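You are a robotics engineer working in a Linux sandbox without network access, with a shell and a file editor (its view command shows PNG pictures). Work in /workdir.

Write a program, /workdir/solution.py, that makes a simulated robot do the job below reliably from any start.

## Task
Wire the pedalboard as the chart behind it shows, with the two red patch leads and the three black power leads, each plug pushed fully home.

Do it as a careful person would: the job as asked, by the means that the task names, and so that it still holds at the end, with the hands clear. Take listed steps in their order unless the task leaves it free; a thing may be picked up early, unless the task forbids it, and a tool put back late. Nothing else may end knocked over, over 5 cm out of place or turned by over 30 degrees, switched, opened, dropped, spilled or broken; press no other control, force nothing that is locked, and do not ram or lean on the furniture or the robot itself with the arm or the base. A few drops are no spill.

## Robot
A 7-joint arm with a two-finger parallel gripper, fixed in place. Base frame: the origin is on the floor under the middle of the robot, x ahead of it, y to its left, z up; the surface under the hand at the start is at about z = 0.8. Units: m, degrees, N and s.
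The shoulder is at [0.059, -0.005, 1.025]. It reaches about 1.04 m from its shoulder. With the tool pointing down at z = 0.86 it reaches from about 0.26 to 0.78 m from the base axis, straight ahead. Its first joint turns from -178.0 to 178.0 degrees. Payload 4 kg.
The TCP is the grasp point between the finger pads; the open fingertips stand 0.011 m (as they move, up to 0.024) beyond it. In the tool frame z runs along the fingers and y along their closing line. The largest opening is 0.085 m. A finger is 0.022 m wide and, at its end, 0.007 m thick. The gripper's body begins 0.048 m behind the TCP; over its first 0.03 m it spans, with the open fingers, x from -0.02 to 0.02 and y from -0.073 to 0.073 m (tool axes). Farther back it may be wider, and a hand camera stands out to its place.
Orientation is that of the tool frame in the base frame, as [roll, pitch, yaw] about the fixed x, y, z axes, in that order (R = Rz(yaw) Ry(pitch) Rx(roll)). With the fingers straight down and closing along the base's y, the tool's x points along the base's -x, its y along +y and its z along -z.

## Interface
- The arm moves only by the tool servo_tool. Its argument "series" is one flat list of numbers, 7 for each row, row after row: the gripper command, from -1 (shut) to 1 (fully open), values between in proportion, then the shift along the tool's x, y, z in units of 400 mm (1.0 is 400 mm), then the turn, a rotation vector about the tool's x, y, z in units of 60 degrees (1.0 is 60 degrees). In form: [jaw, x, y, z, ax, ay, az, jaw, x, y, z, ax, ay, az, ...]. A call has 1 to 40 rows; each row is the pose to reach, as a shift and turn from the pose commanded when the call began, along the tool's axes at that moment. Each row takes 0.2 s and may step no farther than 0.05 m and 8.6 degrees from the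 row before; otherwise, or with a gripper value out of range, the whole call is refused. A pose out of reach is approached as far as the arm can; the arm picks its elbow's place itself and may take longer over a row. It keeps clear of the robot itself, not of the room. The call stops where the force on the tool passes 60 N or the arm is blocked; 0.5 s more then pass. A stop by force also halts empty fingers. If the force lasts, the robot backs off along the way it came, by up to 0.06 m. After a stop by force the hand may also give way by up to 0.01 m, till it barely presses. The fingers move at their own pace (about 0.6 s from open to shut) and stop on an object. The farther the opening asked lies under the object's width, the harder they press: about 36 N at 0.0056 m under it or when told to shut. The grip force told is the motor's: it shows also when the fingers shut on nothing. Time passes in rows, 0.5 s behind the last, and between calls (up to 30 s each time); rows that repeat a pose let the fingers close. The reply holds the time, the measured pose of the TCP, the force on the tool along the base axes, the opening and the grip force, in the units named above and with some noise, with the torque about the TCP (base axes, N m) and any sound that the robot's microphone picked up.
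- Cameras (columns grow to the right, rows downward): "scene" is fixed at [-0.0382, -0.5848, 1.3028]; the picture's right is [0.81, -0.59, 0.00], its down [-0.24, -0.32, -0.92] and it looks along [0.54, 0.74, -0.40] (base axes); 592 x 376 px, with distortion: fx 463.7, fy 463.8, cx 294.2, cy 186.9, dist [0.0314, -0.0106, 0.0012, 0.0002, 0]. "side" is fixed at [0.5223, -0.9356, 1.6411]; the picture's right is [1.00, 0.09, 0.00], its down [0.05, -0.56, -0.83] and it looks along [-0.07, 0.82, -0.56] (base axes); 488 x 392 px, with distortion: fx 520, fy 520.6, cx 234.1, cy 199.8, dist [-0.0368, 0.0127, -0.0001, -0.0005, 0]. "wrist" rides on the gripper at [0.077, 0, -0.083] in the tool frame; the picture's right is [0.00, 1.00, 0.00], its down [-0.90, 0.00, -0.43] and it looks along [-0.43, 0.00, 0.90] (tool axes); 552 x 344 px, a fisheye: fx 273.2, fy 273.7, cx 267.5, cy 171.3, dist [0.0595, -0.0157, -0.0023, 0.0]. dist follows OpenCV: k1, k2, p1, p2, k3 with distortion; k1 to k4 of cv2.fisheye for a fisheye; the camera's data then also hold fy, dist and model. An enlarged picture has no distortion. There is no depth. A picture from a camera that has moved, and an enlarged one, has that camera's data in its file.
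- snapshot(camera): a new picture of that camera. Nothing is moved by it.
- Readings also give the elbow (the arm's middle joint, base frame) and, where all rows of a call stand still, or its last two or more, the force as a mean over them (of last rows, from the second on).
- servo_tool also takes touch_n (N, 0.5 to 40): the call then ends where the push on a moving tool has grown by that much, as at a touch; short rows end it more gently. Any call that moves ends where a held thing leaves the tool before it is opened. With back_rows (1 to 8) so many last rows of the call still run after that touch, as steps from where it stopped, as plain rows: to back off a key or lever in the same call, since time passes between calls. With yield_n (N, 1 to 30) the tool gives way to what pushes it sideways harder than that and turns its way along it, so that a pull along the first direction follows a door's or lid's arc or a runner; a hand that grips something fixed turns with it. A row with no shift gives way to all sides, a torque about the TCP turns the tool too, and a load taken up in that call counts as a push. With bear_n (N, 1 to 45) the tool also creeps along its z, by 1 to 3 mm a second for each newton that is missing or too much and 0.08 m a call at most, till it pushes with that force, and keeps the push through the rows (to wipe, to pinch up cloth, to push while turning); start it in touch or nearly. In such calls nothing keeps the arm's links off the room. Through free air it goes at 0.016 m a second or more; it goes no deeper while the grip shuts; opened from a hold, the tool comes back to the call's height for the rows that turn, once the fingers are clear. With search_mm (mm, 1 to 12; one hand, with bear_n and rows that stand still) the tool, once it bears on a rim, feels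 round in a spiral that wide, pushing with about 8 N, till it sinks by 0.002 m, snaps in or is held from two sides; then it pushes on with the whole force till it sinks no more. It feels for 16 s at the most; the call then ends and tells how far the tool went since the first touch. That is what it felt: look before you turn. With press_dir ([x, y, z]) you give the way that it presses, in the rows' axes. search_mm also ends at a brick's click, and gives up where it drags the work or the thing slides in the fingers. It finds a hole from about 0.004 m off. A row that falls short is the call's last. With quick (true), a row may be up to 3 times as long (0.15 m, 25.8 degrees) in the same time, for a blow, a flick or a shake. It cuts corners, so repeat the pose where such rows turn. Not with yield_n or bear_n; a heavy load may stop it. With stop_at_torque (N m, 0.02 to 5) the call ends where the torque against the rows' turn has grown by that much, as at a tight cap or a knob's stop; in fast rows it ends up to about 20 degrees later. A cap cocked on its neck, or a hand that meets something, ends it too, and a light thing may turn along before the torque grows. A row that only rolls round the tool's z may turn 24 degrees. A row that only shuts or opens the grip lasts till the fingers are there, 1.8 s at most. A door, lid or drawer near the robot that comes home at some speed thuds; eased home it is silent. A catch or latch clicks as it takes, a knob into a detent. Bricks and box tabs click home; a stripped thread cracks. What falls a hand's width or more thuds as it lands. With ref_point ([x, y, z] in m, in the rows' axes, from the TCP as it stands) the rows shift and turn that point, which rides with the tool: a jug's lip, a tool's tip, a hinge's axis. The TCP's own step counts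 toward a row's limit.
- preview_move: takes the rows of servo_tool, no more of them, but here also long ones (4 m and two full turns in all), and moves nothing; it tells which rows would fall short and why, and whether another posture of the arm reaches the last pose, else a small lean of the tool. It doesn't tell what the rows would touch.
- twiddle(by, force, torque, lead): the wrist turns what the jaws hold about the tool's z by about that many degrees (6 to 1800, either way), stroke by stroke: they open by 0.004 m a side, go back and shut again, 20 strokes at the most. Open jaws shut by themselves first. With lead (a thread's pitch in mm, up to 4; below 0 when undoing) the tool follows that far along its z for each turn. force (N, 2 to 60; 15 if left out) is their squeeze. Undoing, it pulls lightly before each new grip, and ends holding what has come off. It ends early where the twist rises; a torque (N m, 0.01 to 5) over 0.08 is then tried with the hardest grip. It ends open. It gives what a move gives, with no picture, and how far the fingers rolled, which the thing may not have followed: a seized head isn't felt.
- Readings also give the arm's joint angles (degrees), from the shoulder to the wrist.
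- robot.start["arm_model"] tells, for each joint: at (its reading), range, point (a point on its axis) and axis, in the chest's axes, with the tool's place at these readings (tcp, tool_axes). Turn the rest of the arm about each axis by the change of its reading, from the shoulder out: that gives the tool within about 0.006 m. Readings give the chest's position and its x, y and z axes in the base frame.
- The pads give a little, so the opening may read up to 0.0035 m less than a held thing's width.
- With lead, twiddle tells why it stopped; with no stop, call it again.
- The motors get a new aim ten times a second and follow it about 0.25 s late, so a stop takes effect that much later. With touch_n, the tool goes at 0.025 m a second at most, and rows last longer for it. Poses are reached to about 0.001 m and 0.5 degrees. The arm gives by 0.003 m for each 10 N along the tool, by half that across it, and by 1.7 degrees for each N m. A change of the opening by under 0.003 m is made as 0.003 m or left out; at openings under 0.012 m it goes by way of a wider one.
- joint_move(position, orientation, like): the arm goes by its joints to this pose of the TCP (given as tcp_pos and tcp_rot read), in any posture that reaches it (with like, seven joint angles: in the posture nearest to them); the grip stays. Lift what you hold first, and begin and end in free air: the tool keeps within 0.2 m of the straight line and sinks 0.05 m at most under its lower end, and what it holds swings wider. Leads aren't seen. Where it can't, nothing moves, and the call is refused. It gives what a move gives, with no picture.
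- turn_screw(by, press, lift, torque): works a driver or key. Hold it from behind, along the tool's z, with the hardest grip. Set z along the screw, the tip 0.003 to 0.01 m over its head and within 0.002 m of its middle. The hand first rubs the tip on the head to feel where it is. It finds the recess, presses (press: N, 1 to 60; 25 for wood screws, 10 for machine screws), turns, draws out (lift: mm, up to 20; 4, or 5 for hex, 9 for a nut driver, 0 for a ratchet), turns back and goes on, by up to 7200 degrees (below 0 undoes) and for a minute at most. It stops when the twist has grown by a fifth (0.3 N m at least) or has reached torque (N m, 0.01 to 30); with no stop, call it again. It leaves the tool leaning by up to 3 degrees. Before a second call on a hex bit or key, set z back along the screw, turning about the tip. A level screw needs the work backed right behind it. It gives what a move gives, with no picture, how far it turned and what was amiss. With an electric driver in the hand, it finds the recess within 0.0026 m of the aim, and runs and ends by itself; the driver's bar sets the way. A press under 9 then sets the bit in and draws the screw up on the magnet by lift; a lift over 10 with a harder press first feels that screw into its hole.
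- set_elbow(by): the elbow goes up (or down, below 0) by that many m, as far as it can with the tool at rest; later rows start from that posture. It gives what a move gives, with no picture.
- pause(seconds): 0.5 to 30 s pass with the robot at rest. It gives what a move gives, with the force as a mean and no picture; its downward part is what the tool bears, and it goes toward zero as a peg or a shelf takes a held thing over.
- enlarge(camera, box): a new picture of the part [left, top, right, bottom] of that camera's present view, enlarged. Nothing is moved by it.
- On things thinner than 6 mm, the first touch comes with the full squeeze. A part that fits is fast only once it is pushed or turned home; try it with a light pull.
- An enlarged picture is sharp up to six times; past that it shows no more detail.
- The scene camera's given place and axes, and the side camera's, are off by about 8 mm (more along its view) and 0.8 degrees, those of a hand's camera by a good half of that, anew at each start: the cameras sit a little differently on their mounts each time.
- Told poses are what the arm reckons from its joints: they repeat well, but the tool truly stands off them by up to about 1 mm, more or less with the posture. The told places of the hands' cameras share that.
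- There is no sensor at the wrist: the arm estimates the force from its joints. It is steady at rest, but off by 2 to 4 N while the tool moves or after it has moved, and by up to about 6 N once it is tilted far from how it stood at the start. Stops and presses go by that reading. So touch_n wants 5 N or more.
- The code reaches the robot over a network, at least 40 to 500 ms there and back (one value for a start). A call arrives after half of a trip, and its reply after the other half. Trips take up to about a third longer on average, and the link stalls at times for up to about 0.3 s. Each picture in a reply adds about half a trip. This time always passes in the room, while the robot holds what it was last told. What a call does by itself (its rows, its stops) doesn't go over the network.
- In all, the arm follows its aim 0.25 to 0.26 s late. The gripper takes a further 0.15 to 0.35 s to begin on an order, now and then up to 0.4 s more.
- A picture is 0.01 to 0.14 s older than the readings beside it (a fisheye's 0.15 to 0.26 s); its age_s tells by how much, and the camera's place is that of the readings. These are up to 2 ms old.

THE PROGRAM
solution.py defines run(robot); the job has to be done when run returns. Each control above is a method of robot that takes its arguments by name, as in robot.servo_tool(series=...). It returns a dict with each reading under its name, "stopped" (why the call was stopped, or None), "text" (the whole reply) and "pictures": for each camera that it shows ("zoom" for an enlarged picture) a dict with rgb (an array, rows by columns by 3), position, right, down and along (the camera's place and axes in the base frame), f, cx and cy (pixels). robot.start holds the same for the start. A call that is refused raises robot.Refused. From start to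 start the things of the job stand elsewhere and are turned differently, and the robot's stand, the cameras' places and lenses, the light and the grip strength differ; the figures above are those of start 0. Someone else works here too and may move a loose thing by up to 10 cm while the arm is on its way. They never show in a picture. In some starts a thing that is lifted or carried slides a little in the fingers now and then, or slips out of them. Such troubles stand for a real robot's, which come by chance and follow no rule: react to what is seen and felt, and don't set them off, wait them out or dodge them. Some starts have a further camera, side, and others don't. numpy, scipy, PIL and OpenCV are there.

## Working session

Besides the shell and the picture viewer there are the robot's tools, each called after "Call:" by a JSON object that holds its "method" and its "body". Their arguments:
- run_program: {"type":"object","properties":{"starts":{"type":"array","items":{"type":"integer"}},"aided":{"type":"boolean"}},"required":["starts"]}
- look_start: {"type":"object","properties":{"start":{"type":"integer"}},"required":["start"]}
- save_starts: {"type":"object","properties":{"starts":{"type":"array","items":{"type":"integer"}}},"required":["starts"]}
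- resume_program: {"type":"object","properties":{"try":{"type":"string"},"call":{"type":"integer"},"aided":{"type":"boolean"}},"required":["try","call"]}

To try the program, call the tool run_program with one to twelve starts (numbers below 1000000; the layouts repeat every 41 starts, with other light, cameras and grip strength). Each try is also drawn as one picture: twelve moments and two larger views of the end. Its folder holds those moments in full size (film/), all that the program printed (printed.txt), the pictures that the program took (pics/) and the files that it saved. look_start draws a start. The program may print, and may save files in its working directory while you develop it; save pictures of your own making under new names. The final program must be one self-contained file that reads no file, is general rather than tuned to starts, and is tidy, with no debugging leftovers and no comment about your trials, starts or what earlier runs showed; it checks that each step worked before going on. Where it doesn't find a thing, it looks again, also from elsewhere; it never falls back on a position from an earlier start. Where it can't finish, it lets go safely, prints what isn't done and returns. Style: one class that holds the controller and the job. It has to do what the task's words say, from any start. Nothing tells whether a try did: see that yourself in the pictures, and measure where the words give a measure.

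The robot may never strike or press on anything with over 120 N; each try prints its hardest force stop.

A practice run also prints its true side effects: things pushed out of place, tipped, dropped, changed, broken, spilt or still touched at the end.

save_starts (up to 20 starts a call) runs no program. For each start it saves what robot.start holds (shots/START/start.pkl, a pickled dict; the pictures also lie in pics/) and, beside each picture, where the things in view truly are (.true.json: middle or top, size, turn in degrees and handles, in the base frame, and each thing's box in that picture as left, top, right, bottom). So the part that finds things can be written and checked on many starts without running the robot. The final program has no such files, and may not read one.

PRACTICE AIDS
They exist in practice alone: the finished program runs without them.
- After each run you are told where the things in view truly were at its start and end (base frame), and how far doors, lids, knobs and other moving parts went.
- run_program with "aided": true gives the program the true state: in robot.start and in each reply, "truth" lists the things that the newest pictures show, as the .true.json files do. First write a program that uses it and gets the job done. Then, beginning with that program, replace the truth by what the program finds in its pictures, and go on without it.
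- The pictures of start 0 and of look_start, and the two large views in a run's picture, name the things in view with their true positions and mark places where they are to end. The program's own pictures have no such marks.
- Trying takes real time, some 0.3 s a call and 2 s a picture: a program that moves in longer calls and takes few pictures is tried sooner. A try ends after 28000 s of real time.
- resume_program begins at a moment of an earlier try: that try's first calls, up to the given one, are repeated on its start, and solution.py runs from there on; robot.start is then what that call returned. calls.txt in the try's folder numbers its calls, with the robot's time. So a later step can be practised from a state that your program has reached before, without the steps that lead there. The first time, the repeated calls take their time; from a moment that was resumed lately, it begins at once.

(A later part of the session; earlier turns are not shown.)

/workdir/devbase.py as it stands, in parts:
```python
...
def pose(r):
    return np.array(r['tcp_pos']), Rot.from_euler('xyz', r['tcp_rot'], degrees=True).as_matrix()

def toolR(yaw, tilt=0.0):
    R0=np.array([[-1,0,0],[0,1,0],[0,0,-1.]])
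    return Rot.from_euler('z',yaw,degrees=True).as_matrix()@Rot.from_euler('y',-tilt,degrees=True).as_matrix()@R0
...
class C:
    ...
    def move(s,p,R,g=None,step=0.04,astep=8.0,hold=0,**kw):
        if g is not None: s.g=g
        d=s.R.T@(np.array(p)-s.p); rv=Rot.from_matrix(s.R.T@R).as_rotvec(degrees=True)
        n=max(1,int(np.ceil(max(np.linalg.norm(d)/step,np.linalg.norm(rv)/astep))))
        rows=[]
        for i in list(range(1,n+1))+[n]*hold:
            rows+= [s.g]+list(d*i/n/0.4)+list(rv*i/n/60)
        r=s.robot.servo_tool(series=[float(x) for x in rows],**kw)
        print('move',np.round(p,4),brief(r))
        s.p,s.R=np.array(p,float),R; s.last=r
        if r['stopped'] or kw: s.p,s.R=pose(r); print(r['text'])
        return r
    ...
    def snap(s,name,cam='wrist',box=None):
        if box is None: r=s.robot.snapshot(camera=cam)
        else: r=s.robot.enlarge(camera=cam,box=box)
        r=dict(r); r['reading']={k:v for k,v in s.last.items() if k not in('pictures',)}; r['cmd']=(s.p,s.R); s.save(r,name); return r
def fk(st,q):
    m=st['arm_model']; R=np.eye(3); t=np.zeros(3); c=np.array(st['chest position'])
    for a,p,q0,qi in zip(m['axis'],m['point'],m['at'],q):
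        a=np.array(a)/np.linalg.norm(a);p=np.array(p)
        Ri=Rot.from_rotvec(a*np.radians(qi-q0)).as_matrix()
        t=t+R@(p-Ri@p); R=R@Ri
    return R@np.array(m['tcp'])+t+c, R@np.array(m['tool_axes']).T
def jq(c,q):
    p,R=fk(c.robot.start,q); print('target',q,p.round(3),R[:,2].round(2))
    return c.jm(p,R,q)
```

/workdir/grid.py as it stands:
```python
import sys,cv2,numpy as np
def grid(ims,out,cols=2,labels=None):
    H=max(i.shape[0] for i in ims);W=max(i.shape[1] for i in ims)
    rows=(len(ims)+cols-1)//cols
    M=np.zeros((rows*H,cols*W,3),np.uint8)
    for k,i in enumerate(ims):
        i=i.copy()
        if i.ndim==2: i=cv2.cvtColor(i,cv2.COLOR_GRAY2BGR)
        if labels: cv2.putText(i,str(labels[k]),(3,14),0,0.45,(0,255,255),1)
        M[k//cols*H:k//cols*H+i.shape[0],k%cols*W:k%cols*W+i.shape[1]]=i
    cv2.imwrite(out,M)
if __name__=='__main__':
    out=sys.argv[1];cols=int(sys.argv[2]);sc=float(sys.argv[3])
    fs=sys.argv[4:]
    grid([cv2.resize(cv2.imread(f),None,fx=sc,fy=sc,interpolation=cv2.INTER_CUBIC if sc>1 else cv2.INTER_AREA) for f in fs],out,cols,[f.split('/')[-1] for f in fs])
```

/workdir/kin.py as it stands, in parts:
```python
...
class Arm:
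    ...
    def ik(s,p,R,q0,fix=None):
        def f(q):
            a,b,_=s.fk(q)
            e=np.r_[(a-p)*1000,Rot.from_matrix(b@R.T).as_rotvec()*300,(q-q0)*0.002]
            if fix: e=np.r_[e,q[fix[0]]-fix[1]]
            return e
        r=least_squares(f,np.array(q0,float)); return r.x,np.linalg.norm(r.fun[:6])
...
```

```bash
cd /workdir && grep -v "^[a-su-z][a-z_ ']*:\|^tcp\|^time" runs/005_start0/printed.txt | cut -c1-420
```

```text
target [0, -15, 0, 130, 0, 25, np.float64(-150.0)] [4.350e-01 1.000e-03 1.061e+00] [ 0.64  0.   -0.77]
jm time=4.2 tcp_pos=[0.435, 0.0015, 1.0615] tcp_rot=[-157.4, 33.8, -143.2] force=[0.0, -0.6, 0.4] moment=[0.08, -0.4, 0.17] opening=0.0853 gripper_force=0.0 joint angles=[-3.1, -14.9, -2.2, 129.8, -2.5, 25.2, -147.5] elbow=[-0.0491, -0.0001, 1.431] stopped=None {}
target [0, -15, 0, 130, -160, -25, 0] [ 0.438 -0.044  1.069] [ 0.65 -0.14 -0.74]
jm time=13.2 tcp_pos=[0.4383, -0.0437, 1.0686] tcp_rot=[-157.2, 36.4, -157.4] force=[1.1, 0.9, 0.1] moment=[-0.07, -0.21, 0.03] opening=0.0853 gripper_force=0.1 joint angles=[3.9, -15.1, 2.6, 130.1, -156.5, -25.5, -3.8] elbow=[-0.049, -0.0131, 1.431] stopped=None {}
move [0.45 0.05 1.15] time=15.0 tcp_pos=[0.4501, 0.0505, 1.1504] tcp_rot=[179.8, 44.9, 179.6] force=[0.7, -0.8, -0.3] moment=[0.03, -0.3, 0.06] opening=0.0853 gripper_force=0.0 joint angles=[14.8, -18.0, -0.9, 118.1, -161.9, -37.6, -26.3] elbow=[-0.065, -0.0391, 1.425] stopped=None {"joints allow a turn about the tool's z of": [160.0, -250.0]}
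move [0.4  0.05 1.12] time=18.9 tcp_pos=[0.4002, 0.0504, 1.1198] tcp_rot=[-179.9, -0.1, -179.8] force=[0.2, 1.7, 0.9] moment=[-0.18, -0.09, -0.05] opening=0.0853 gripper_force=0.0 joint angles=[118.5, -10.4, 100.1, 90.3, -169.7, -88.0, -18.5] elbow=[0.105, -0.0549, 1.44] stopped=None {"joints allow a turn about the tool's z of": [160.0, -240.0]}
move [0.52 0.25 0.91] time=21.8 tcp_pos=[0.5203, 0.2504, 0.9097] tcp_rot=[-179.9, -0.1, -179.8] force=[-0.1, 0.0, 1.2] moment=[-0.04, -0.23, -0.02] opening=0.0853 gripper_force=0.0 joint angles=[175.6, -47.9, 121.1, 83.4, -138.1, -72.5, -58.7] elbow=[0.3688, -0.009, 1.311] stopped=None {"joints allow a turn about the tool's z of": [110.0, -250.0]}
move [0.5  0.29 0.9 ] time=24.1 tcp_pos=[0.5066, 0.2759, 0.9032] tcp_rot=[-179.4, 6.7, 156.8] force=[0.8, -0.4, 0.2] moment=[0.14, 0.02, 0.22] opening=0.0853 gripper_force=0.0 joint angles=[175.3, -65.1, 91.5, 88.1, -108.7, -91.9, -106.1] elbow=[0.4391, -0.019, 1.2081] stopped=None {'out of reach, approached as far as the arm can': 'row 4 (row 4: joint 1 at its end (1 is at the shoulder); short by 0.007 m and 5.0 deg
move [0.5  0.21 0.9 ] time=27.4 tcp_pos=[0.5233, 0.1973, 0.9013] tcp_rot=[177.1, 8.2, -133.6] force=[0.0, 0.8, 0.6] moment=[-0.06, 0.11, -0.18] opening=0.0853 gripper_force=0.1 joint angles=[157.5, -74.8, 76.7, 96.4, -105.1, -92.5, -30.4] elbow=[0.4381, -0.145, 1.1409] stopped=None {"joints allow a turn about the tool's z of": [190.0, -200.0]}
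move [0.49 0.25 0.88] time=30.0 tcp_pos=[0.504, 0.2355, 0.8834] tcp_rot=[178.5, 22.0, -168.5] force=[0.8, 0.2, -0.6] moment=[0.18, -0.08, 0.3] opening=0.0853 gripper_force=0.1 joint angles=[161.8, -59.7, 92.8, 114.6, -94.4, -71.7, -86.9] elbow=[0.4061, -0.1008, 1.2429] stopped=None {"joints allow a turn about the tool's z of": [90.0, -260.0]}
move [0.52 0.14 0.91] time=32.3 tcp_pos=[0.5575, 0.1337, 0.9089] tcp_rot=[178.3, -3.0, -168.2] force=[-0.2, 0.0, 0.3] moment=[-0.07, -0.05, 0.01] opening=0.0853 gripper_force=0.0 joint angles=[156.4, -66.6, 90.4, 82.3, -116.5, -93.4, -47.7] elbow=[0.4159, -0.143, 1.1969] stopped=None {"joints allow a turn about the tool's z of": [160.0, -230.0]}
move [0.5  0.18 0.9 ] time=34.9 tcp_pos=[0.5293, 0.1683, 0.9006] tcp_rot=[-179.4, 6.8, 156.8] force=[0.3, 0.8, 1.3] moment=[-0.04, -0.07, 0.16] opening=0.0853 gripper_force=0.1 joint angles=[160.0, -58.6, 96.8, 95.4, -114.2, -82.5, -95.2] elbow=[0.3989, -0.1099, 1.249] stopped=None {"joints allow a turn about the tool's z of": [100.0, -270.0]}
move [0.5 0.1 0.9] time=38.2 tcp_pos=[0.5459, 0.0905, 0.899] tcp_rot=[177.1, 8.4, -133.5] force=[-0.4, 1.0, 0.5] moment=[-0.17, -0.04, 0.09] opening=0.0853 gripper_force=0.0 joint angles=[143.0, -71.8, 80.6, 96.9, -109.8, -87.8, -15.9] elbow=[0.3839, -0.2308, 1.162] stopped=None {"joints allow a turn about the tool's z of": [210.0, -190.0]}
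move [0.49 0.14 0.88] time=40.8 tcp_pos=[0.5266, 0.1273, 0.8805] tcp_rot=[178.2, 21.8, -168.9] force=[-0.1, 1.4, 0.2] moment=[-0.14, -0.31, -0.12] opening=0.0853 gripper_force=0.0 joint angles=[143.7, -55.0, 95.6, 118.6, -98.0, -60.0, -73.0] elbow=[0.342, -0.192, 1.271] stopped=None {"joints allow a turn about the tool's z of": [150.0, -250.0]}
move [0.52 0.02 0.91] time=43.1 tcp_pos=[0.582, 0.0159, 0.9058] tcp_rot=[178.5, -3.1, -168.3] force=[-0.2, 0.7, 0.4] moment=[-0.18, -0.06, 0.04] opening=0.0853 gripper_force=0.0 joint angles=[144.6, -65.2, 94.0, 80.4, -118.0, -92.2, -32.6] elbow=[0.376, -0.2099, 1.207] stopped=None {"joints allow a turn about the tool's z of": [180.0, -210.0]}
move [0.5  0.06 0.9 ] time=45.8 tcp_pos=[0.5534, 0.0507, 0.8981] tcp_rot=[-179.4, 6.7, 157.1] force=[-0.1, 0.1, -0.7] moment=[0.0, -0.27, 0.11] opening=0.0853 gripper_force=0.0 joint angles=[144.8, -56.2, 99.3, 97.2, -116.3, -77.6, -80.1] elbow=[0.35, -0.189, 1.2641] stopped=None {"joints allow a turn about the tool's z of": [130.0, -260.0]}
move [ 0.5  -0.02  0.9 ] time=49.1 tcp_pos=[0.5697, -0.0271, 0.8955] tcp_rot=[177.1, 8.2, -133.7] force=[0.0, 0.6, 1.0] moment=[-0.22, 0.0, -0.07] opening=0.0853 gripper_force=0.1 joint angles=[131.2, -70.7, 84.5, 91.5, -112.7, -86.6, 2.1] elbow=[0.3281, -0.2899, 1.17] stopped=None {"joints allow a turn about the tool's z of": [220.0, -180.0]}
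move [0.49 0.02 0.88] time=51.7 tcp_pos=[0.5576, 0.0073, 0.8891] tcp_rot=[-179.3, 22.9, -167.5] force=[10.4, -4.6, 20.7] moment=[-1.05, -0.28, 0.57] opening=0.0856 gripper_force=0.8 joint angles=[127.0, -55.3, 95.4, 116.2, -100.7, -56.5, -52.8] elbow=[0.2761, -0.2662, 1.2692] stopped=None {"joints allow a turn about the tool's z of": [180.0, -230.0]}
move [ 0.52 -0.12  0.91] time=54.0 tcp_pos=[0.6106, -0.1207, 0.9012] tcp_rot=[178.5, -2.9, -168.1] force=[-0.3, -0.3, 1.4] moment=[0.06, -0.21, -0.02] opening=0.0853 gripper_force=0.2 joint angles=[135.8, -65.9, 98.7, 70.3, -117.6, -92.9, -12.5] elbow=[0.342, -0.2572, 1.2019] stopped=None {"joints allow a turn about the tool's z of": [190.0, -190.0]}
move [ 0.5  -0.08  0.9 ] time=56.6 tcp_pos=[0.5815, -0.0859, 0.8939] tcp_rot=[-179.4, 6.7, 156.8] force=[0.0, 1.5, 1.1] moment=[-0.16, -0.09, -0.08] opening=0.0853 gripper_force=0.0 joint angles=[131.4, -57.6, 101.8, 91.7, -116.5, -76.3, -61.0] elbow=[0.3028, -0.2549, 1.255] stopped=None {"joints allow a turn about the tool's z of": [150.0, -240.0]}
move [ 0.5  -0.16  0.9 ] time=60.0 tcp_pos=[0.5984, -0.164, 0.8917] tcp_rot=[177.0, 8.3, -133.8] force=[0.5, 0.6, 0.0] moment=[-0.02, 0.01, 0.06] opening=0.0853 gripper_force=0.1 joint angles=[123.6, -71.7, 88.7, 77.1, -113.8, -89.0, 24.5] elbow=[0.29, -0.3239, 1.163] stopped=None {"joints allow a turn about the tool's z of": [240.0, -150.0]}
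move [ 0.49 -0.12  0.88] time=62.5 tcp_pos=[0.5898, -0.1384, 0.8892] tcp_rot=[-179.3, 23.2, -167.2] force=[17.2, -16.9, 22.4] moment=[-0.49, -0.39, 0.78] opening=0.0863 gripper_force=3.5 joint angles=[112.8, -61.8, 95.1, 104.6, -106.3, -57.6, -24.6] elbow=[0.214, -0.3338, 1.229] stopped=None {"joints allow a turn about the tool's z of": [200.0, -200.0]}
move [0.45 0.05 1.  ] time=64.2 tcp_pos=[0.5593, -0.0799, 0.9106] tcp_rot=[178.4, 14.6, -168.5] force=[0.5, 0.1, 0.9] moment=[0.17, -0.05, 0.34] opening=0.0853 gripper_force=0.0 joint angles=[119.4, -57.1, 93.7, 102.7, -116.3, -66.4, -28.0] elbow=[0.2431, -0.2992, 1.2589] stopped=stopped in row 2: the held thing left the tool; the commanded pose is now the measured one {"joints allow a turn about the tool's z of": [1
stopped in row 2: the held thing left the tool; the commanded pose is now the measured one
move [ 0.5593 -0.0799  0.9106] time=65.7 tcp_pos=[0.5595, -0.0804, 0.9106] tcp_rot=[178.5, 14.5, -168.5] force=[0.8, 1.0, 1.3] moment=[0.01, 0.03, 0.27] opening=0.0853 gripper_force=0.1 joint angles=[119.5, -57.0, 93.8, 102.6, -116.3, -66.4, -28.1] elbow=[0.243, -0.298, 1.2591] stopped=None {'mean force': [0.85, 1.0, 1.33], "joints allow a turn about the tool's z of": [190.0, -210.0]}
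move [ 0.5593 -0.0799  0.9106] time=68.1 tcp_pos=[0.5595, -0.0824, 0.913] tcp_rot=[179.0, 14.5, -168.6] force=[-1.3, -2.1, 5.5] moment=[-0.16, -0.01, 0.13] opening=0.0436 gripper_force=2.5 joint angles=[119.5, -56.6, 93.8, 102.5, -116.2, -66.7, -28.1] elbow=[0.2419, -0.2971, 1.2608] stopped=None {'mean force': [-0.63, -1.08, 4.17], "joints allow a turn about the tool's z of": [190.0, -210.0]}
move [ 0.5593 -0.0799  0.9106] time=70.3 tcp_pos=[0.5597, -0.0802, 0.9105] tcp_rot=[178.2, 14.5, -168.8] force=[-0.2, -0.1, 0.5] moment=[-0.04, -0.02, 0.12] opening=0.0216 gripper_force=0.1 joint angles=[119.5, -57.1, 93.8, 102.5, -116.4, -66.4, -28.1] elbow=[0.2431, -0.2992, 1.259] stopped=None {'mean force': [-0.4, -0.53, 1.89], "joints allow a turn about the tool's z of": [190.0, -210.0]}
move [ 0.5593 -0.0799  0.9106] time=72.5 tcp_pos=[0.5597, -0.0802, 0.9106] tcp_rot=[178.2, 14.5, -168.7] force=[-0.2, -0.1, 0.6] moment=[-0.05, -0.01, 0.11] opening=0.0124 gripper_force=0.1 joint angles=[119.5, -57.1, 93.8, 102.5, -116.4, -66.4, -28.1] elbow=[0.2431, -0.2992, 1.259] stopped=None {'mean force': [-0.2, -0.13, 0.6], "joints allow a turn about the tool's z of": [190.0, -210.0]}
move [ 0.5593 -0.0799  0.9106] time=74.7 tcp_pos=[0.5597, -0.0802, 0.9106] tcp_rot=[178.2, 14.5, -168.8] force=[-0.2, -0.1, 0.6] moment=[-0.05, -0.01, 0.11] opening=0.0 gripper_force=29.0 joint angles=[119.5, -57.1, 93.8, 102.5, -116.4, -66.4, -28.1] elbow=[0.2431, -0.2992, 1.259] stopped=None {'mean force': [-0.2, -0.16, 0.59], "joints allow a turn about the tool's z of": [190.0, -210.0]}
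```

View /workdir/runs/005_start0/film.png

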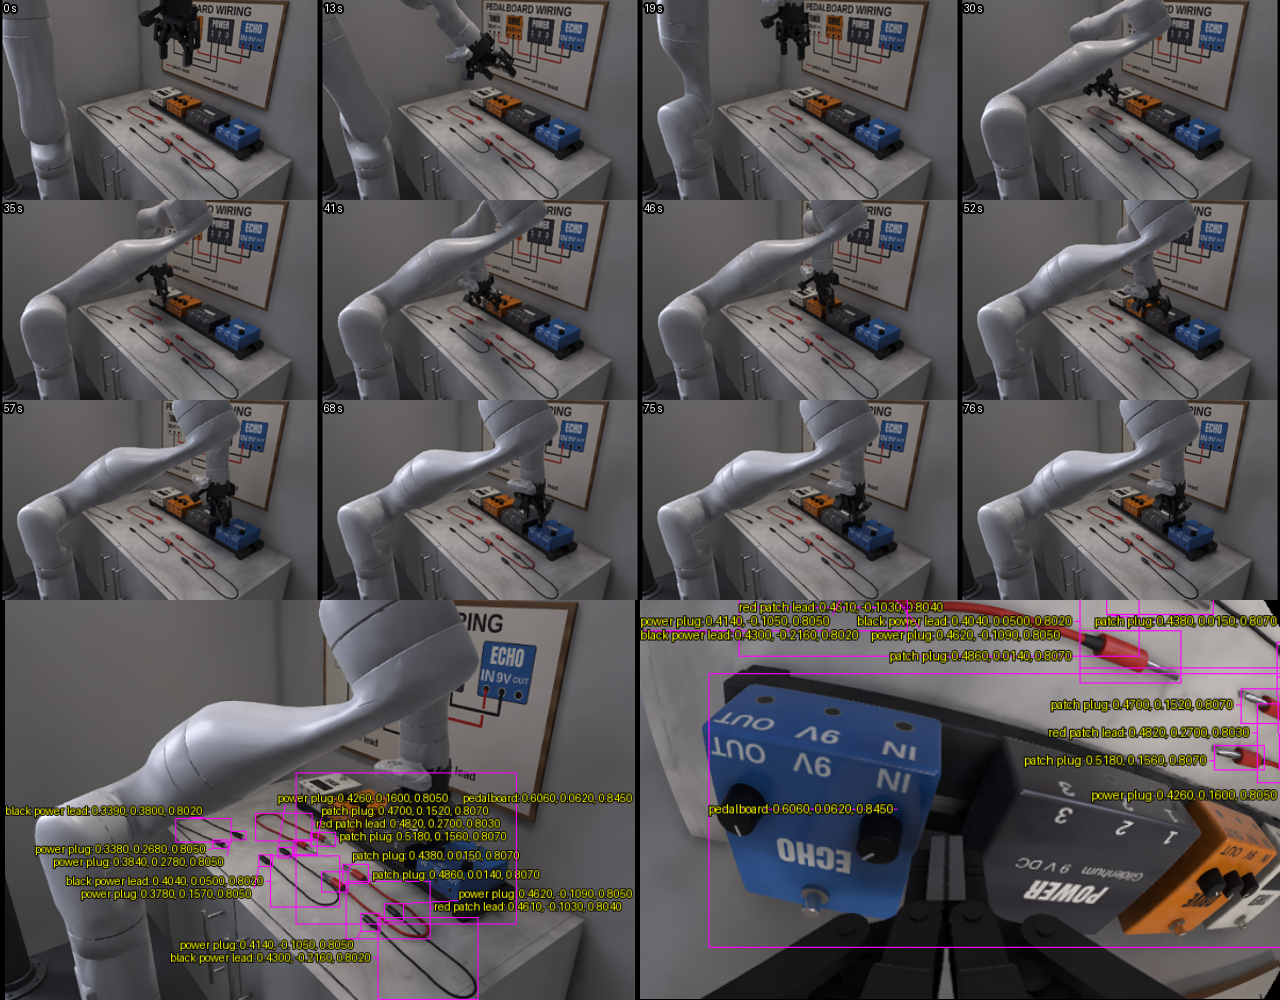

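```bash
cd /workdir && python3 - <<'E'
import pickle,cv2
from grid import grid
def im(n):
    r=pickle.load(open(f'runs/005_start0/{n}.pkl','rb')); return list(r['pictures'].values())[0]['rgb'][:,:,::-1]
ns=['chart0','chart1','chart2','top0','w00','w03','g-0.7','gz','z00']
grid([im(n) for n in ns],'tmp/a.png',3,ns)
E
```

```text
(no output)
```

View /workdir/tmp/a.png

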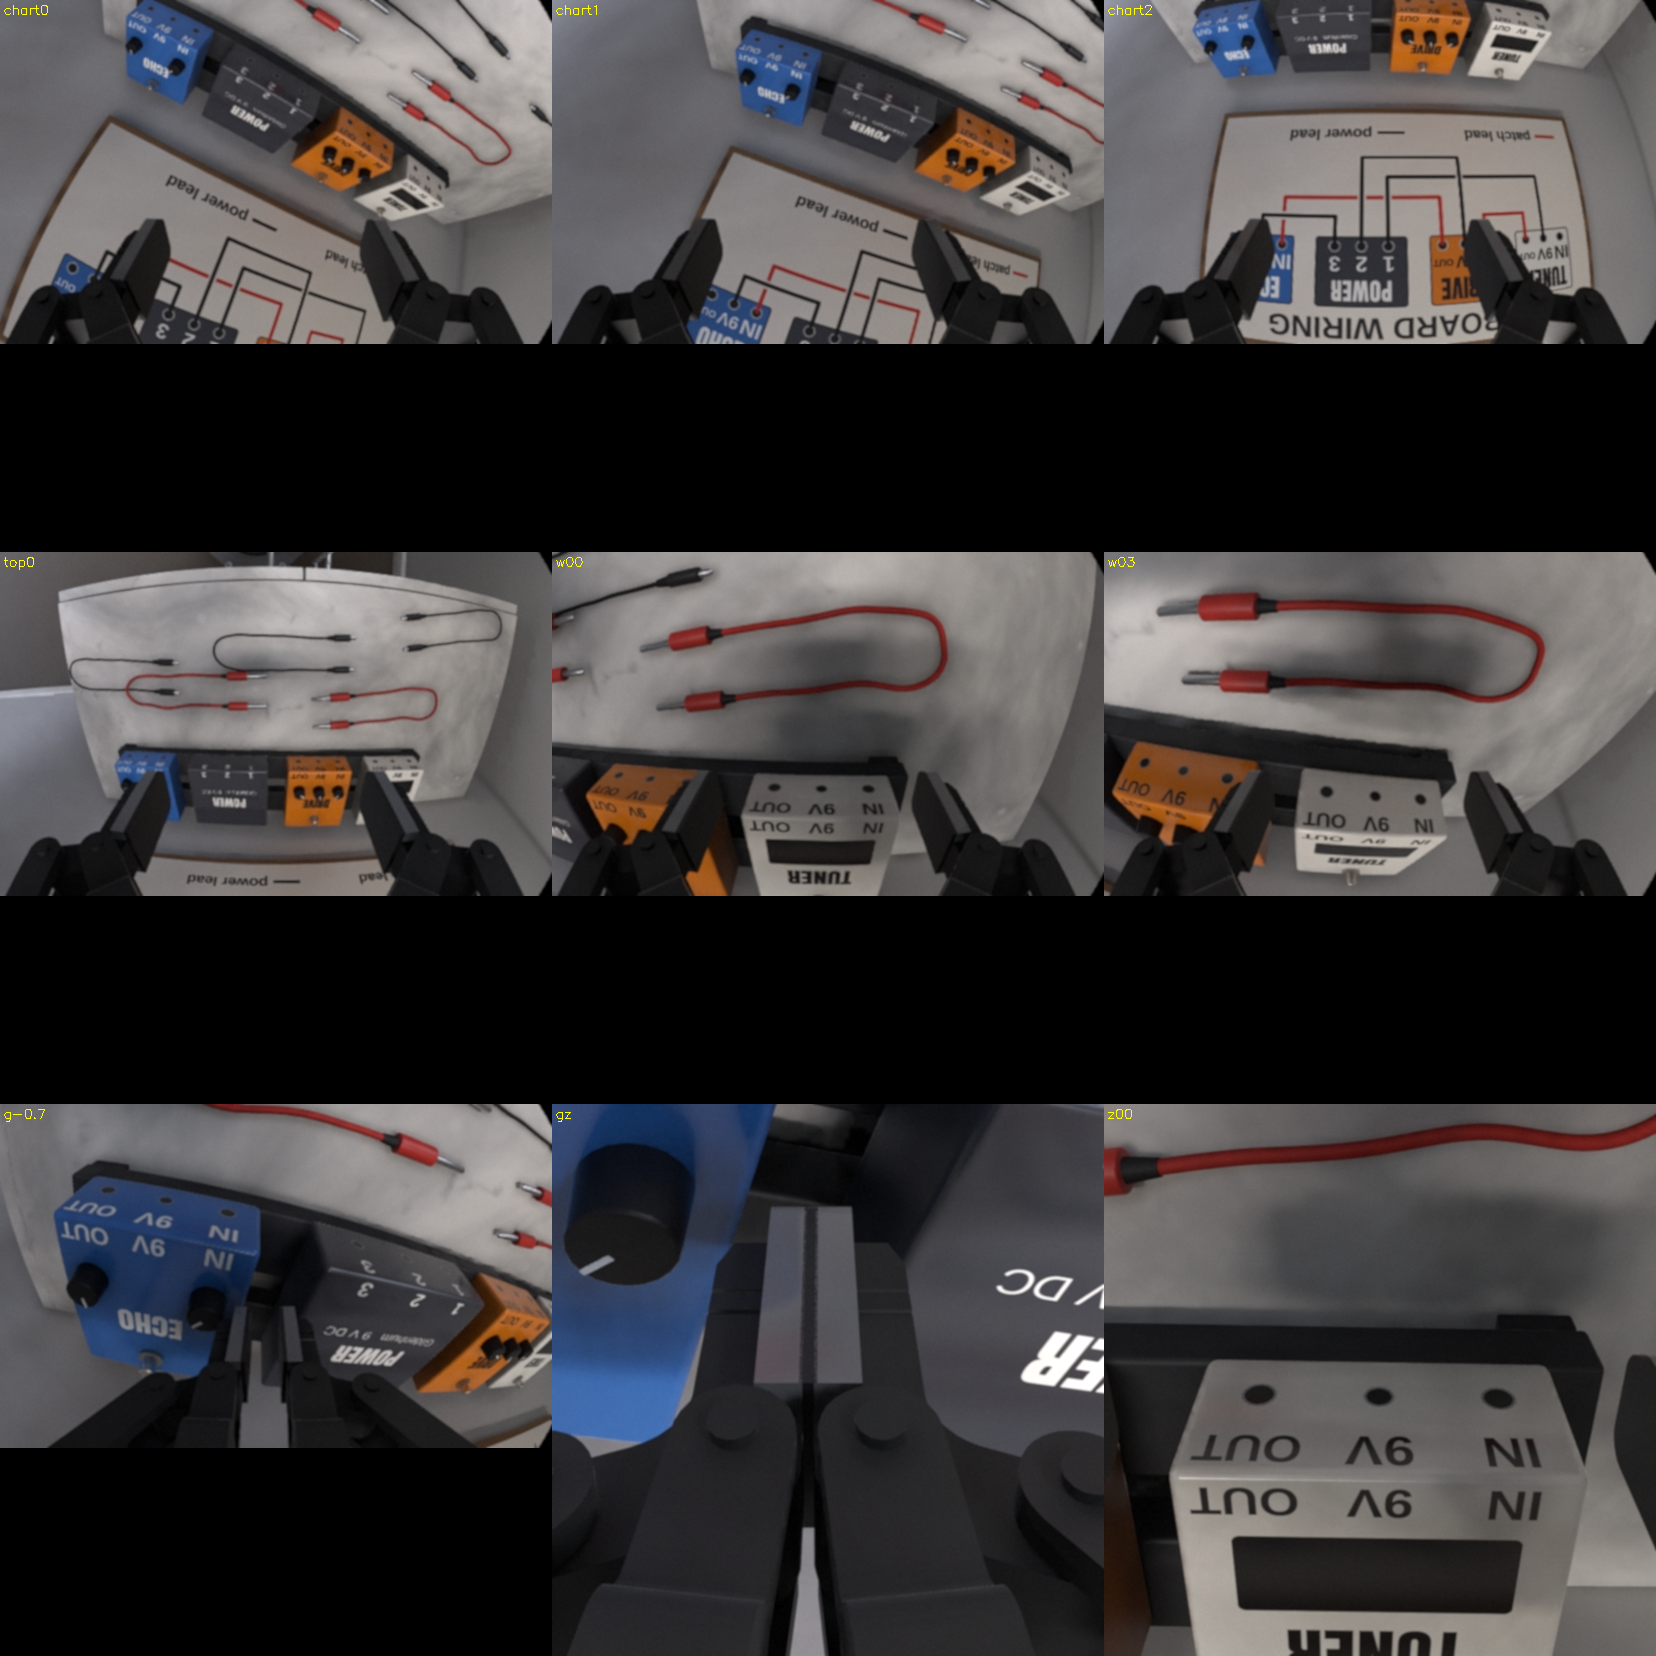

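```bash
cd /workdir && cat > vis.py <<'E'
import numpy as np,cv2,pickle
from scipy.spatial.transform import Rotation as Rot
def load(f):
    r=pickle.load(open(f,'rb')); return list(r['pictures'].values())[0]
def project(c,P):
    P=np.asarray(P,float)
    d=P-np.asarray(c['position']); x=d@np.asarray(c['right']);y=d@np.asarray(c['down']);z=d@np.asarray(c['along'])
    fy=c.get('fy',c['f'])
    if c.get('model')=='fisheye':
        r=np.hypot(x,y)+1e-12; t=np.arctan2(r,z); k=c['dist']; t2=t*t
        s=t*(1+t2*(k[0]+t2*(k[1]+t2*(k[2]+t2*k[3]))))/r
        a,b=x*s,y*s
    else:
        a,b=x/z,y/z
        if 'dist' in c:
            k1,k2,p1,p2,k3=c['dist']; r2=a*a+b*b; s=1+r2*(k1+r2*(k2+r2*k3))
            a,b=a*s+2*p1*a*b+p2*(r2+2*a*a), b*s+p1*(r2+2*b*b)+2*p2*a*b
    return np.stack([c['f']*a+c['cx'],fy*b+c['cy']],-1)
def rect(c,o,u,v,nu,nv):
    g=np.asarray(o)+np.arange(nu)[None,:,None]*np.asarray(u)+np.arange(nv)[:,None,None]*np.asarray(v)
    m=project(c,g).astype(np.float32)
    return cv2.remap(c['rgb'],m[...,0],m[...,1],cv2.INTER_LINEAR)
def ray(c,px):
    d=np.asarray(c['right'])*(px[0]-c['cx'])/c['f']+np.asarray(c['down'])*(px[1]-c['cy'])/c['f']+np.asarray(c['along'])
    return np.asarray(c['position']),d/np.linalg.norm(d)
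E
python3 - <<'E'
from vis import *
from grid import grid
ims=[];ns=[]
for k,y in enumerate([0.25,0.14,0.02]):
  for j in range(4):
    c=load(f'runs/005_start0/z{k}{j}.pkl')
    ims.append(rect(c,[0.566,y+0.07,0.885],[0,-0.0003,0],[0,0,-0.0003],466,260)[:,:,::-1]);ns.append(f'{k}{j}')
grid(ims,'tmp/a.png',4,ns)
E
```

```text
(no output)
```

View /workdir/tmp/a.png

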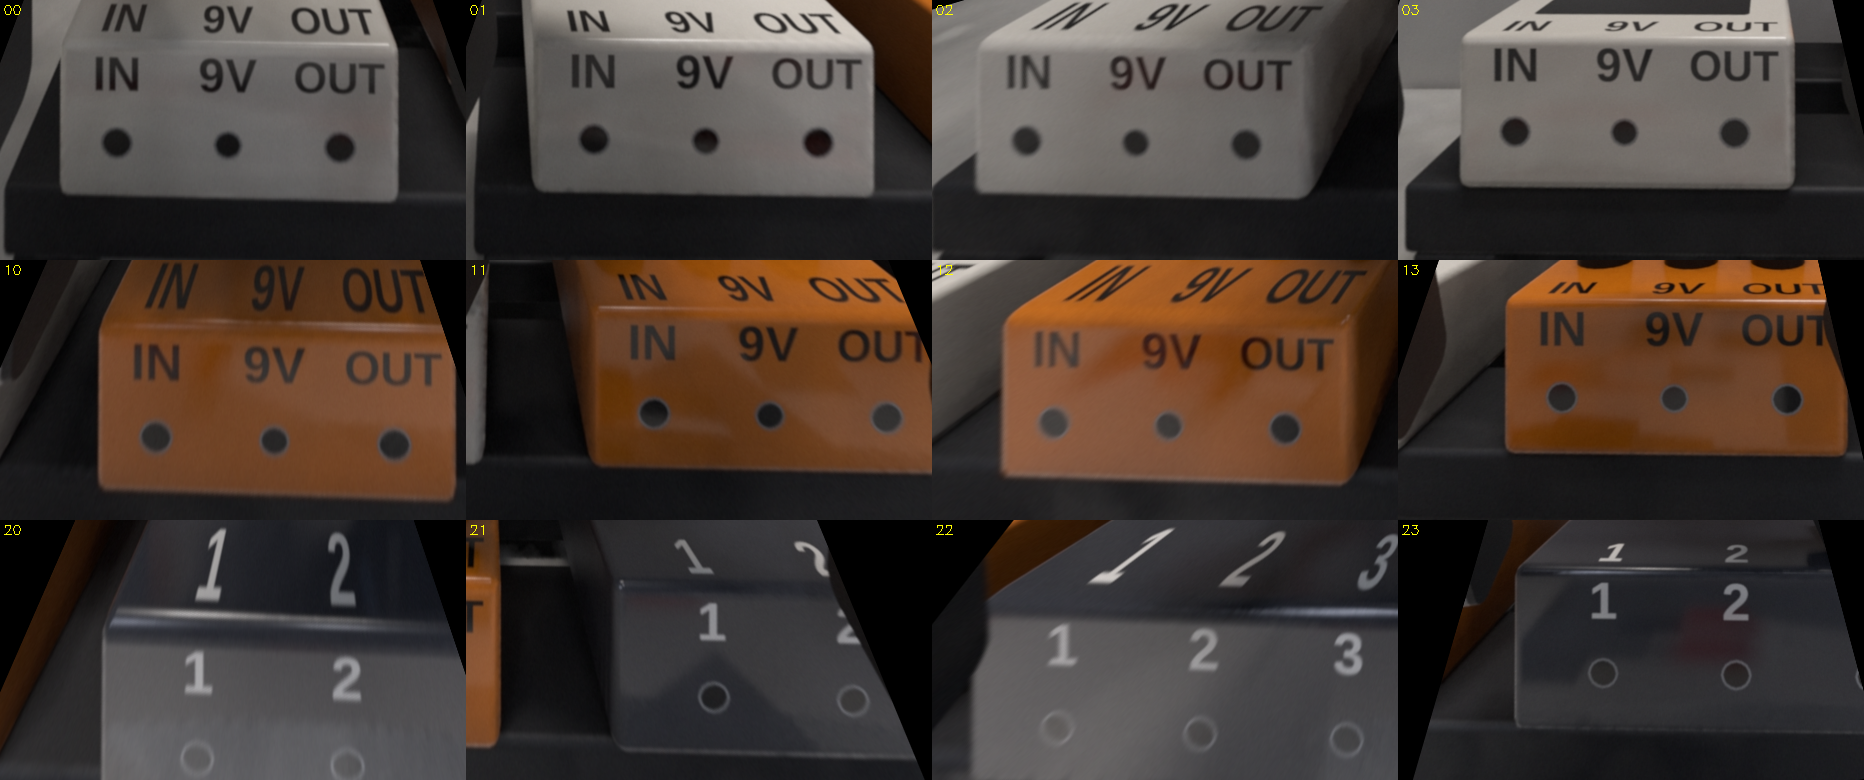

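```bash
cd /workdir && python3 - <<'E'
s=open('devbase.py').read()
s=s.replace("""        if g is not None: s.g=g
        d=""","""        if g is not None: s.g=g
        s.p,s.R=pose(s.last)
        d=""")
open('devbase.py','w').write(s)
E
python3 - <<'E'
from kin import *
np.set_printoptions(precision=3,suppress=True)
st=pickle.load(open('shots/0/start.pkl','rb')); A=Arm(st)
for p in [(0.45,0,1.05),(0.48,0,1.05),(0.48,0,1.1)]:
  for tilt in (0,45):
    q,e=A.ik(np.array(p),toolR(0,tilt),[-30,20,-40,90,-160,-70,0],fix=(4,-155))
    print(p,tilt,q.round(0),round(e,2),A.fk(q)[2][3])
for q in [[-30,10,-30,120,0,25,160],[-30,10,-30,120,-160,-25,0],[-50,15,-50,125,-160,-25,0],[-50,15,-50,115,-160,-25,0],[-50,15,-50,115,-160,0,0],[-50,15,-50,115,20,25,160],[-70,15,-70,120,20,25,160],[-70,15,-70,120,-160,-25,-20],[-70,15,-70,120,-160,0,-20]]:
    p,R,pts=A.fk(q); print(q,p,R[:,2],R[:,0],pts[3],pts[5])
E
```

```text
(0.45, 0, 1.05) 0 [ -48.   26.  -72.   91. -155.  -81.  -26.] 0.0 [ 0.173 -0.14   1.405]
(0.45, 0, 1.05) 45 [  20.  -14.   15.  135. -155.  -14.  -25.] 0.0 [-0.034 -0.039  1.433]
(0.48, 0, 1.05) 0 [ -41.   28.  -64.   86. -155.  -82.  -24.] 0.0 [ 0.198 -0.132  1.4  ]
(0.48, 0, 1.05) 45 [  26.  -10.   22.  132. -155.  -13.  -25.] 0.0 [-0.    -0.035  1.44 ]
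(0.48, 0, 1.1) 0 [ -41.   27.  -68.   78. -155.  -91.  -24.] 0.0 [ 0.194 -0.13   1.402]
(0.48, 0, 1.1) 45 [-139.   14. -144.  124. -155.  -25.  -21.] 0.0 [-0.027 -0.053  1.434]
[-30, 10, -30, 120, 0, 25, 160] [0.5   0.005 0.968] [ 0.444  0.075 -0.893] [-0.84   0.382 -0.385] [ 0.117 -0.04   1.44 ] [ 0.363 -0.018  1.245]
[-30, 10, -30, 120, -160, -25, 0] [ 0.505 -0.041  0.971] [ 0.459 -0.071 -0.886] [-0.864 -0.269 -0.426] [ 0.117 -0.04   1.44 ] [ 0.363 -0.019  1.245]
[-50, 15, -50, 125, -160, -25, 0] [ 0.458 -0.028  0.929] [ 0.365  0.034 -0.931] [-0.904 -0.228 -0.362] [ 0.121 -0.085  1.433] [ 0.345 -0.039  1.217]
[-50, 15, -50, 115, -160, -25, 0] [ 0.541 -0.043  0.994] [ 0.518  0.017 -0.855] [-0.836 -0.199 -0.511] [ 0.121 -0.085  1.433] [ 0.38  -0.048  1.258]
[-50, 15, -50, 115, -160, 0, 0] [ 0.635 -0.017  1.085] [ 0.823  0.099 -0.559] [-0.539 -0.173 -0.824] [ 0.121 -0.085  1.433] [ 0.38  -0.048  1.258]
[-50, 15, -50, 115, 20, 25, 160] [ 0.54  -0.042  0.994] [ 0.518  0.017 -0.855] [-0.847  0.148 -0.511] [ 0.121 -0.085  1.433] [ 0.38  -0.047  1.258]
[-70, 15, -70, 120, 20, 25, 160] [ 0.502 -0.034  0.993] [ 0.512  0.06  -0.857] [-0.852  0.165 -0.497] [ 0.086 -0.1    1.433] [ 0.343 -0.053  1.259]
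[-70, 15, -70, 120, -160, -25, -20] [ 0.502 -0.035  0.993] [ 0.512  0.06  -0.857] [-0.852  0.165 -0.497] [ 0.086 -0.1    1.433] [ 0.344 -0.053  1.259]
[-70, 15, -70, 120, -160, 0, -20] [ 0.597 -0.013  1.085] [ 0.818  0.131 -0.56 ] [-0.575  0.205 -0.792] [ 0.086 -0.1    1.433] [ 0.344 -0.053  1.259]
```

```bash
cd /workdir && cat devbase.py > solution.py; cat >> solution.py <<'E'
def run(robot):
    c=C(robot)
    q=robot.start['joint angles']; s=np.sign(q[6])
    jq(c,[0,-15,0,130,0,25,s*150])
    jq(c,[0,-15,0,130,-160,-25,0])
    jq(c,[-48,26,-72,91,-155,-81,-26])
    c.move([0.40,0.05,1.05],toolR(0,0))
    c.snap('top0')
    for k,y in enumerate([0.25,0.135,0.01,-0.125]):
        for j,(dx,dy,z,yaw,tilt) in enumerate([(0,0,0.91,0,0),(-0.02,0.04,0.90,-35,10),(-0.02,-0.04,0.90,35,10),(-0.02,0,0.88,0,25),(-0.02,0,0.87,0,0)]):
            c.move([0.52+dx,y+dy,z],toolR(yaw,tilt),hold=1)
            c.snap(f'z{k}{j}',box=[160,130,380,300] if j<4 else [160,170,380,340])
    c.move([0.45,0.05,1.0],toolR(0,0))
    for g in (1,0,-0.5,-0.7,-1):
        c.move(c.p,c.R,g=g,hold=3)
        c.snap(f'g{g}')
    c.snap('gz',box=[200,170,340,330])
E
```

```text
(no output)
```

Call:
{"method": "run_program", "body": {"starts": [0], "aided": true}}

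```text
start 0: the program ran to its end; ended at 79 s after 57 calls; force stops 0; side effects: none; picture: runs/006_start0/film.png
truly, at the start (base frame, m): red patch lead middle [0.482, 0.27, 0.803]; patch plug middle [0.47, 0.152, 0.807], turned 105.0 degrees; patch plug middle [0.518, 0.156, 0.807], turned 175.0 degrees; red patch lead middle [0.461, -0.103, 0.804]; patch plug middle [0.438, 0.015, 0.807], turned 178.0 degrees; patch plug middle [0.486, 0.014, 0.807], turned 179.0 degrees; black power lead middle [0.339, 0.38, 0.802]; power plug middle [0.338, 0.268, 0.805], turned -179.0 degrees; power plug middle [0.384, 0.278, 0.805], turned 107.0 degrees; black power lead middle [0.404, 0.05, 0.802]; power plug middle [0.378, 0.157, 0.805], turned 176.0 degrees; power plug middle [0.426, 0.16, 0.805], turned 14.0 degrees; black power lead middle [0.43, -0.216, 0.802]; power plug middle [0.414, -0.105, 0.805], turned 166.0 degrees; power plug middle [0.462, -0.109, 0.805], turned 5.0 degrees; pedalboard middle [0.619, 0.053, 0.845], turned -91.0 degrees
truly, at the end (base frame, m): red patch lead middle [0.482, 0.27, 0.803]; patch plug middle [0.47, 0.152, 0.807], turned 105.0 degrees; patch plug middle [0.518, 0.156, 0.807], turned 175.0 degrees; red patch lead middle [0.461, -0.103, 0.804]; patch plug middle [0.438, 0.015, 0.807], turned 178.0 degrees; patch plug middle [0.486, 0.014, 0.807], turned 179.0 degrees; black power lead middle [0.339, 0.38, 0.802]; power plug middle [0.338, 0.268, 0.805], turned -179.0 degrees; power plug middle [0.384, 0.278, 0.805], turned 107.0 degrees; black power lead middle [0.404, 0.05, 0.802]; power plug middle [0.378, 0.157, 0.805], turned 176.0 degrees; power plug middle [0.426, 0.16, 0.805], turned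 14.0 degrees; black power lead middle [0.43, -0.216, 0.802]; power plug middle [0.414, -0.105, 0.805], turned 166.0 degrees; power plug middle [0.462, -0.109, 0.805], turned 5.0 degrees; pedalboard middle [0.619, 0.053, 0.845], turned -91.0 degrees
, 0.0, 179.9] force=[0.3, 0.3, 1.2] moment=[0.1, 0.05, 0.16] opening=0.0853 gripper_force=0.1 joint angles=[-38.5, 36.3, -34.4, 98.3, -155.6, -53.0, -5.8] elbow=[0.2489, -0.158, 1.3661] stopped=None {"joints allow a turn about the tool's z of": [180.0, -220.0]}
move [0.45 0.05 1.  ] time=67.7 tcp_pos=[0.4507, 0.0499, 0.9995] tcp_rot=[-179.8, 0.0, 179.9] force=[-0.9, -1.4, 0.4] moment=[0.21, -0.22, 0.14] opening=0.0853 gripper_force=0.0 joint angles=[-24.6, 19.5, -42.9, 97.6, -165.6, -68.6, -22.1] elbow=[0.1809, -0.063, 1.4229] stopped=None {"joints allow a turn about the tool's z of": [160.0, -250.0]}
move [0.45 0.05 1.  ] time=69.9 tcp_pos=[0.4496, 0.0507, 1.0004] tcp_rot=[-179.7, 0.0, 179.9] force=[-1.5, -1.1, 0.8] moment=[0.24, -0.42, 0.08] opening=0.0853 gripper_force=0.1 joint angles=[-24.6, 19.3, -42.9, 97.6, -165.7, -68.7, -22.1] elbow=[0.18, -0.063, 1.423] stopped=None {'mean force': [-0.74, -0.8, 1.08], "joints allow a turn about the tool's z of": [160.0, -250.0]}
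move [0.45 0.05 1.  ] time=72.2 tcp_pos=[0.4503, 0.0492, 1.0003] tcp_rot=[179.6, -0.3, -179.7] force=[-0.2, 0.3, 0.8] moment=[0.01, -0.06, -0.02] opening=0.0428 gripper_force=0.1 joint angles=[-25.3, 19.6, -43.1, 97.4, -166.2, -68.8, -20.9] elbow=[0.1808, -0.065, 1.423] stopped=None {'mean force': [-0.11, 0.33, 0.85], "joints allow a turn about the tool's z of": [160.0, -250.0]}
move [0.45 0.05 1.  ] time=74.0 tcp_pos=[0.4497, 0.0507, 1.0003] tcp_rot=[179.9, 0.1, 179.8] force=[1.3, 0.1, 2.0] moment=[0.22, 0.25, 0.01] opening=0.0208 gripper_force=0.0 joint angles=[-24.9, 19.2, -43.0, 97.8, -166.0, -68.4, -21.8] elbow=[0.1791, -0.063, 1.4241] stopped=None {'mean force': [1.14, 0.23, 1.88], "joints allow a turn about the tool's z of": [160.0, -250.0]}
move [0.45 0.05 1.  ] time=76.0 tcp_pos=[0.4501, 0.0493, 0.9993] tcp_rot=[179.9, 0.1, -179.8] force=[-0.1, 0.0, 1.0] moment=[0.2, 0.0, 0.2] opening=0.0128 gripper_force=0.1 joint angles=[-25.1, 19.3, -43.0, 97.9, -166.0, -68.2, -21.3] elbow=[0.1788, -0.0638, 1.4231] stopped=None {'mean force': [0.3, 0.16, 1.13], "joints allow a turn about the tool's z of": [160.0, -250.0]}
move [0.45 0.05 1.  ] time=77.8 tcp_pos=[0.4499, 0.0506, 1.0002] tcp_rot=[179.9, 0.1, 179.8] force=[0.2, -1.5, 0.4] moment=[0.29, -0.06, 0.06] opening=0.0 gripper_force=29.0 joint angles=[-24.9, 19.2, -43.0, 97.8, -166.1, -68.4, -21.8] elbow=[0.1791, -0.0629, 1.424] stopped=None {'mean force': [0.2, -1.37, 0.35], "joints allow a turn about the tool's z of": [160.0, -250.0]}
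```

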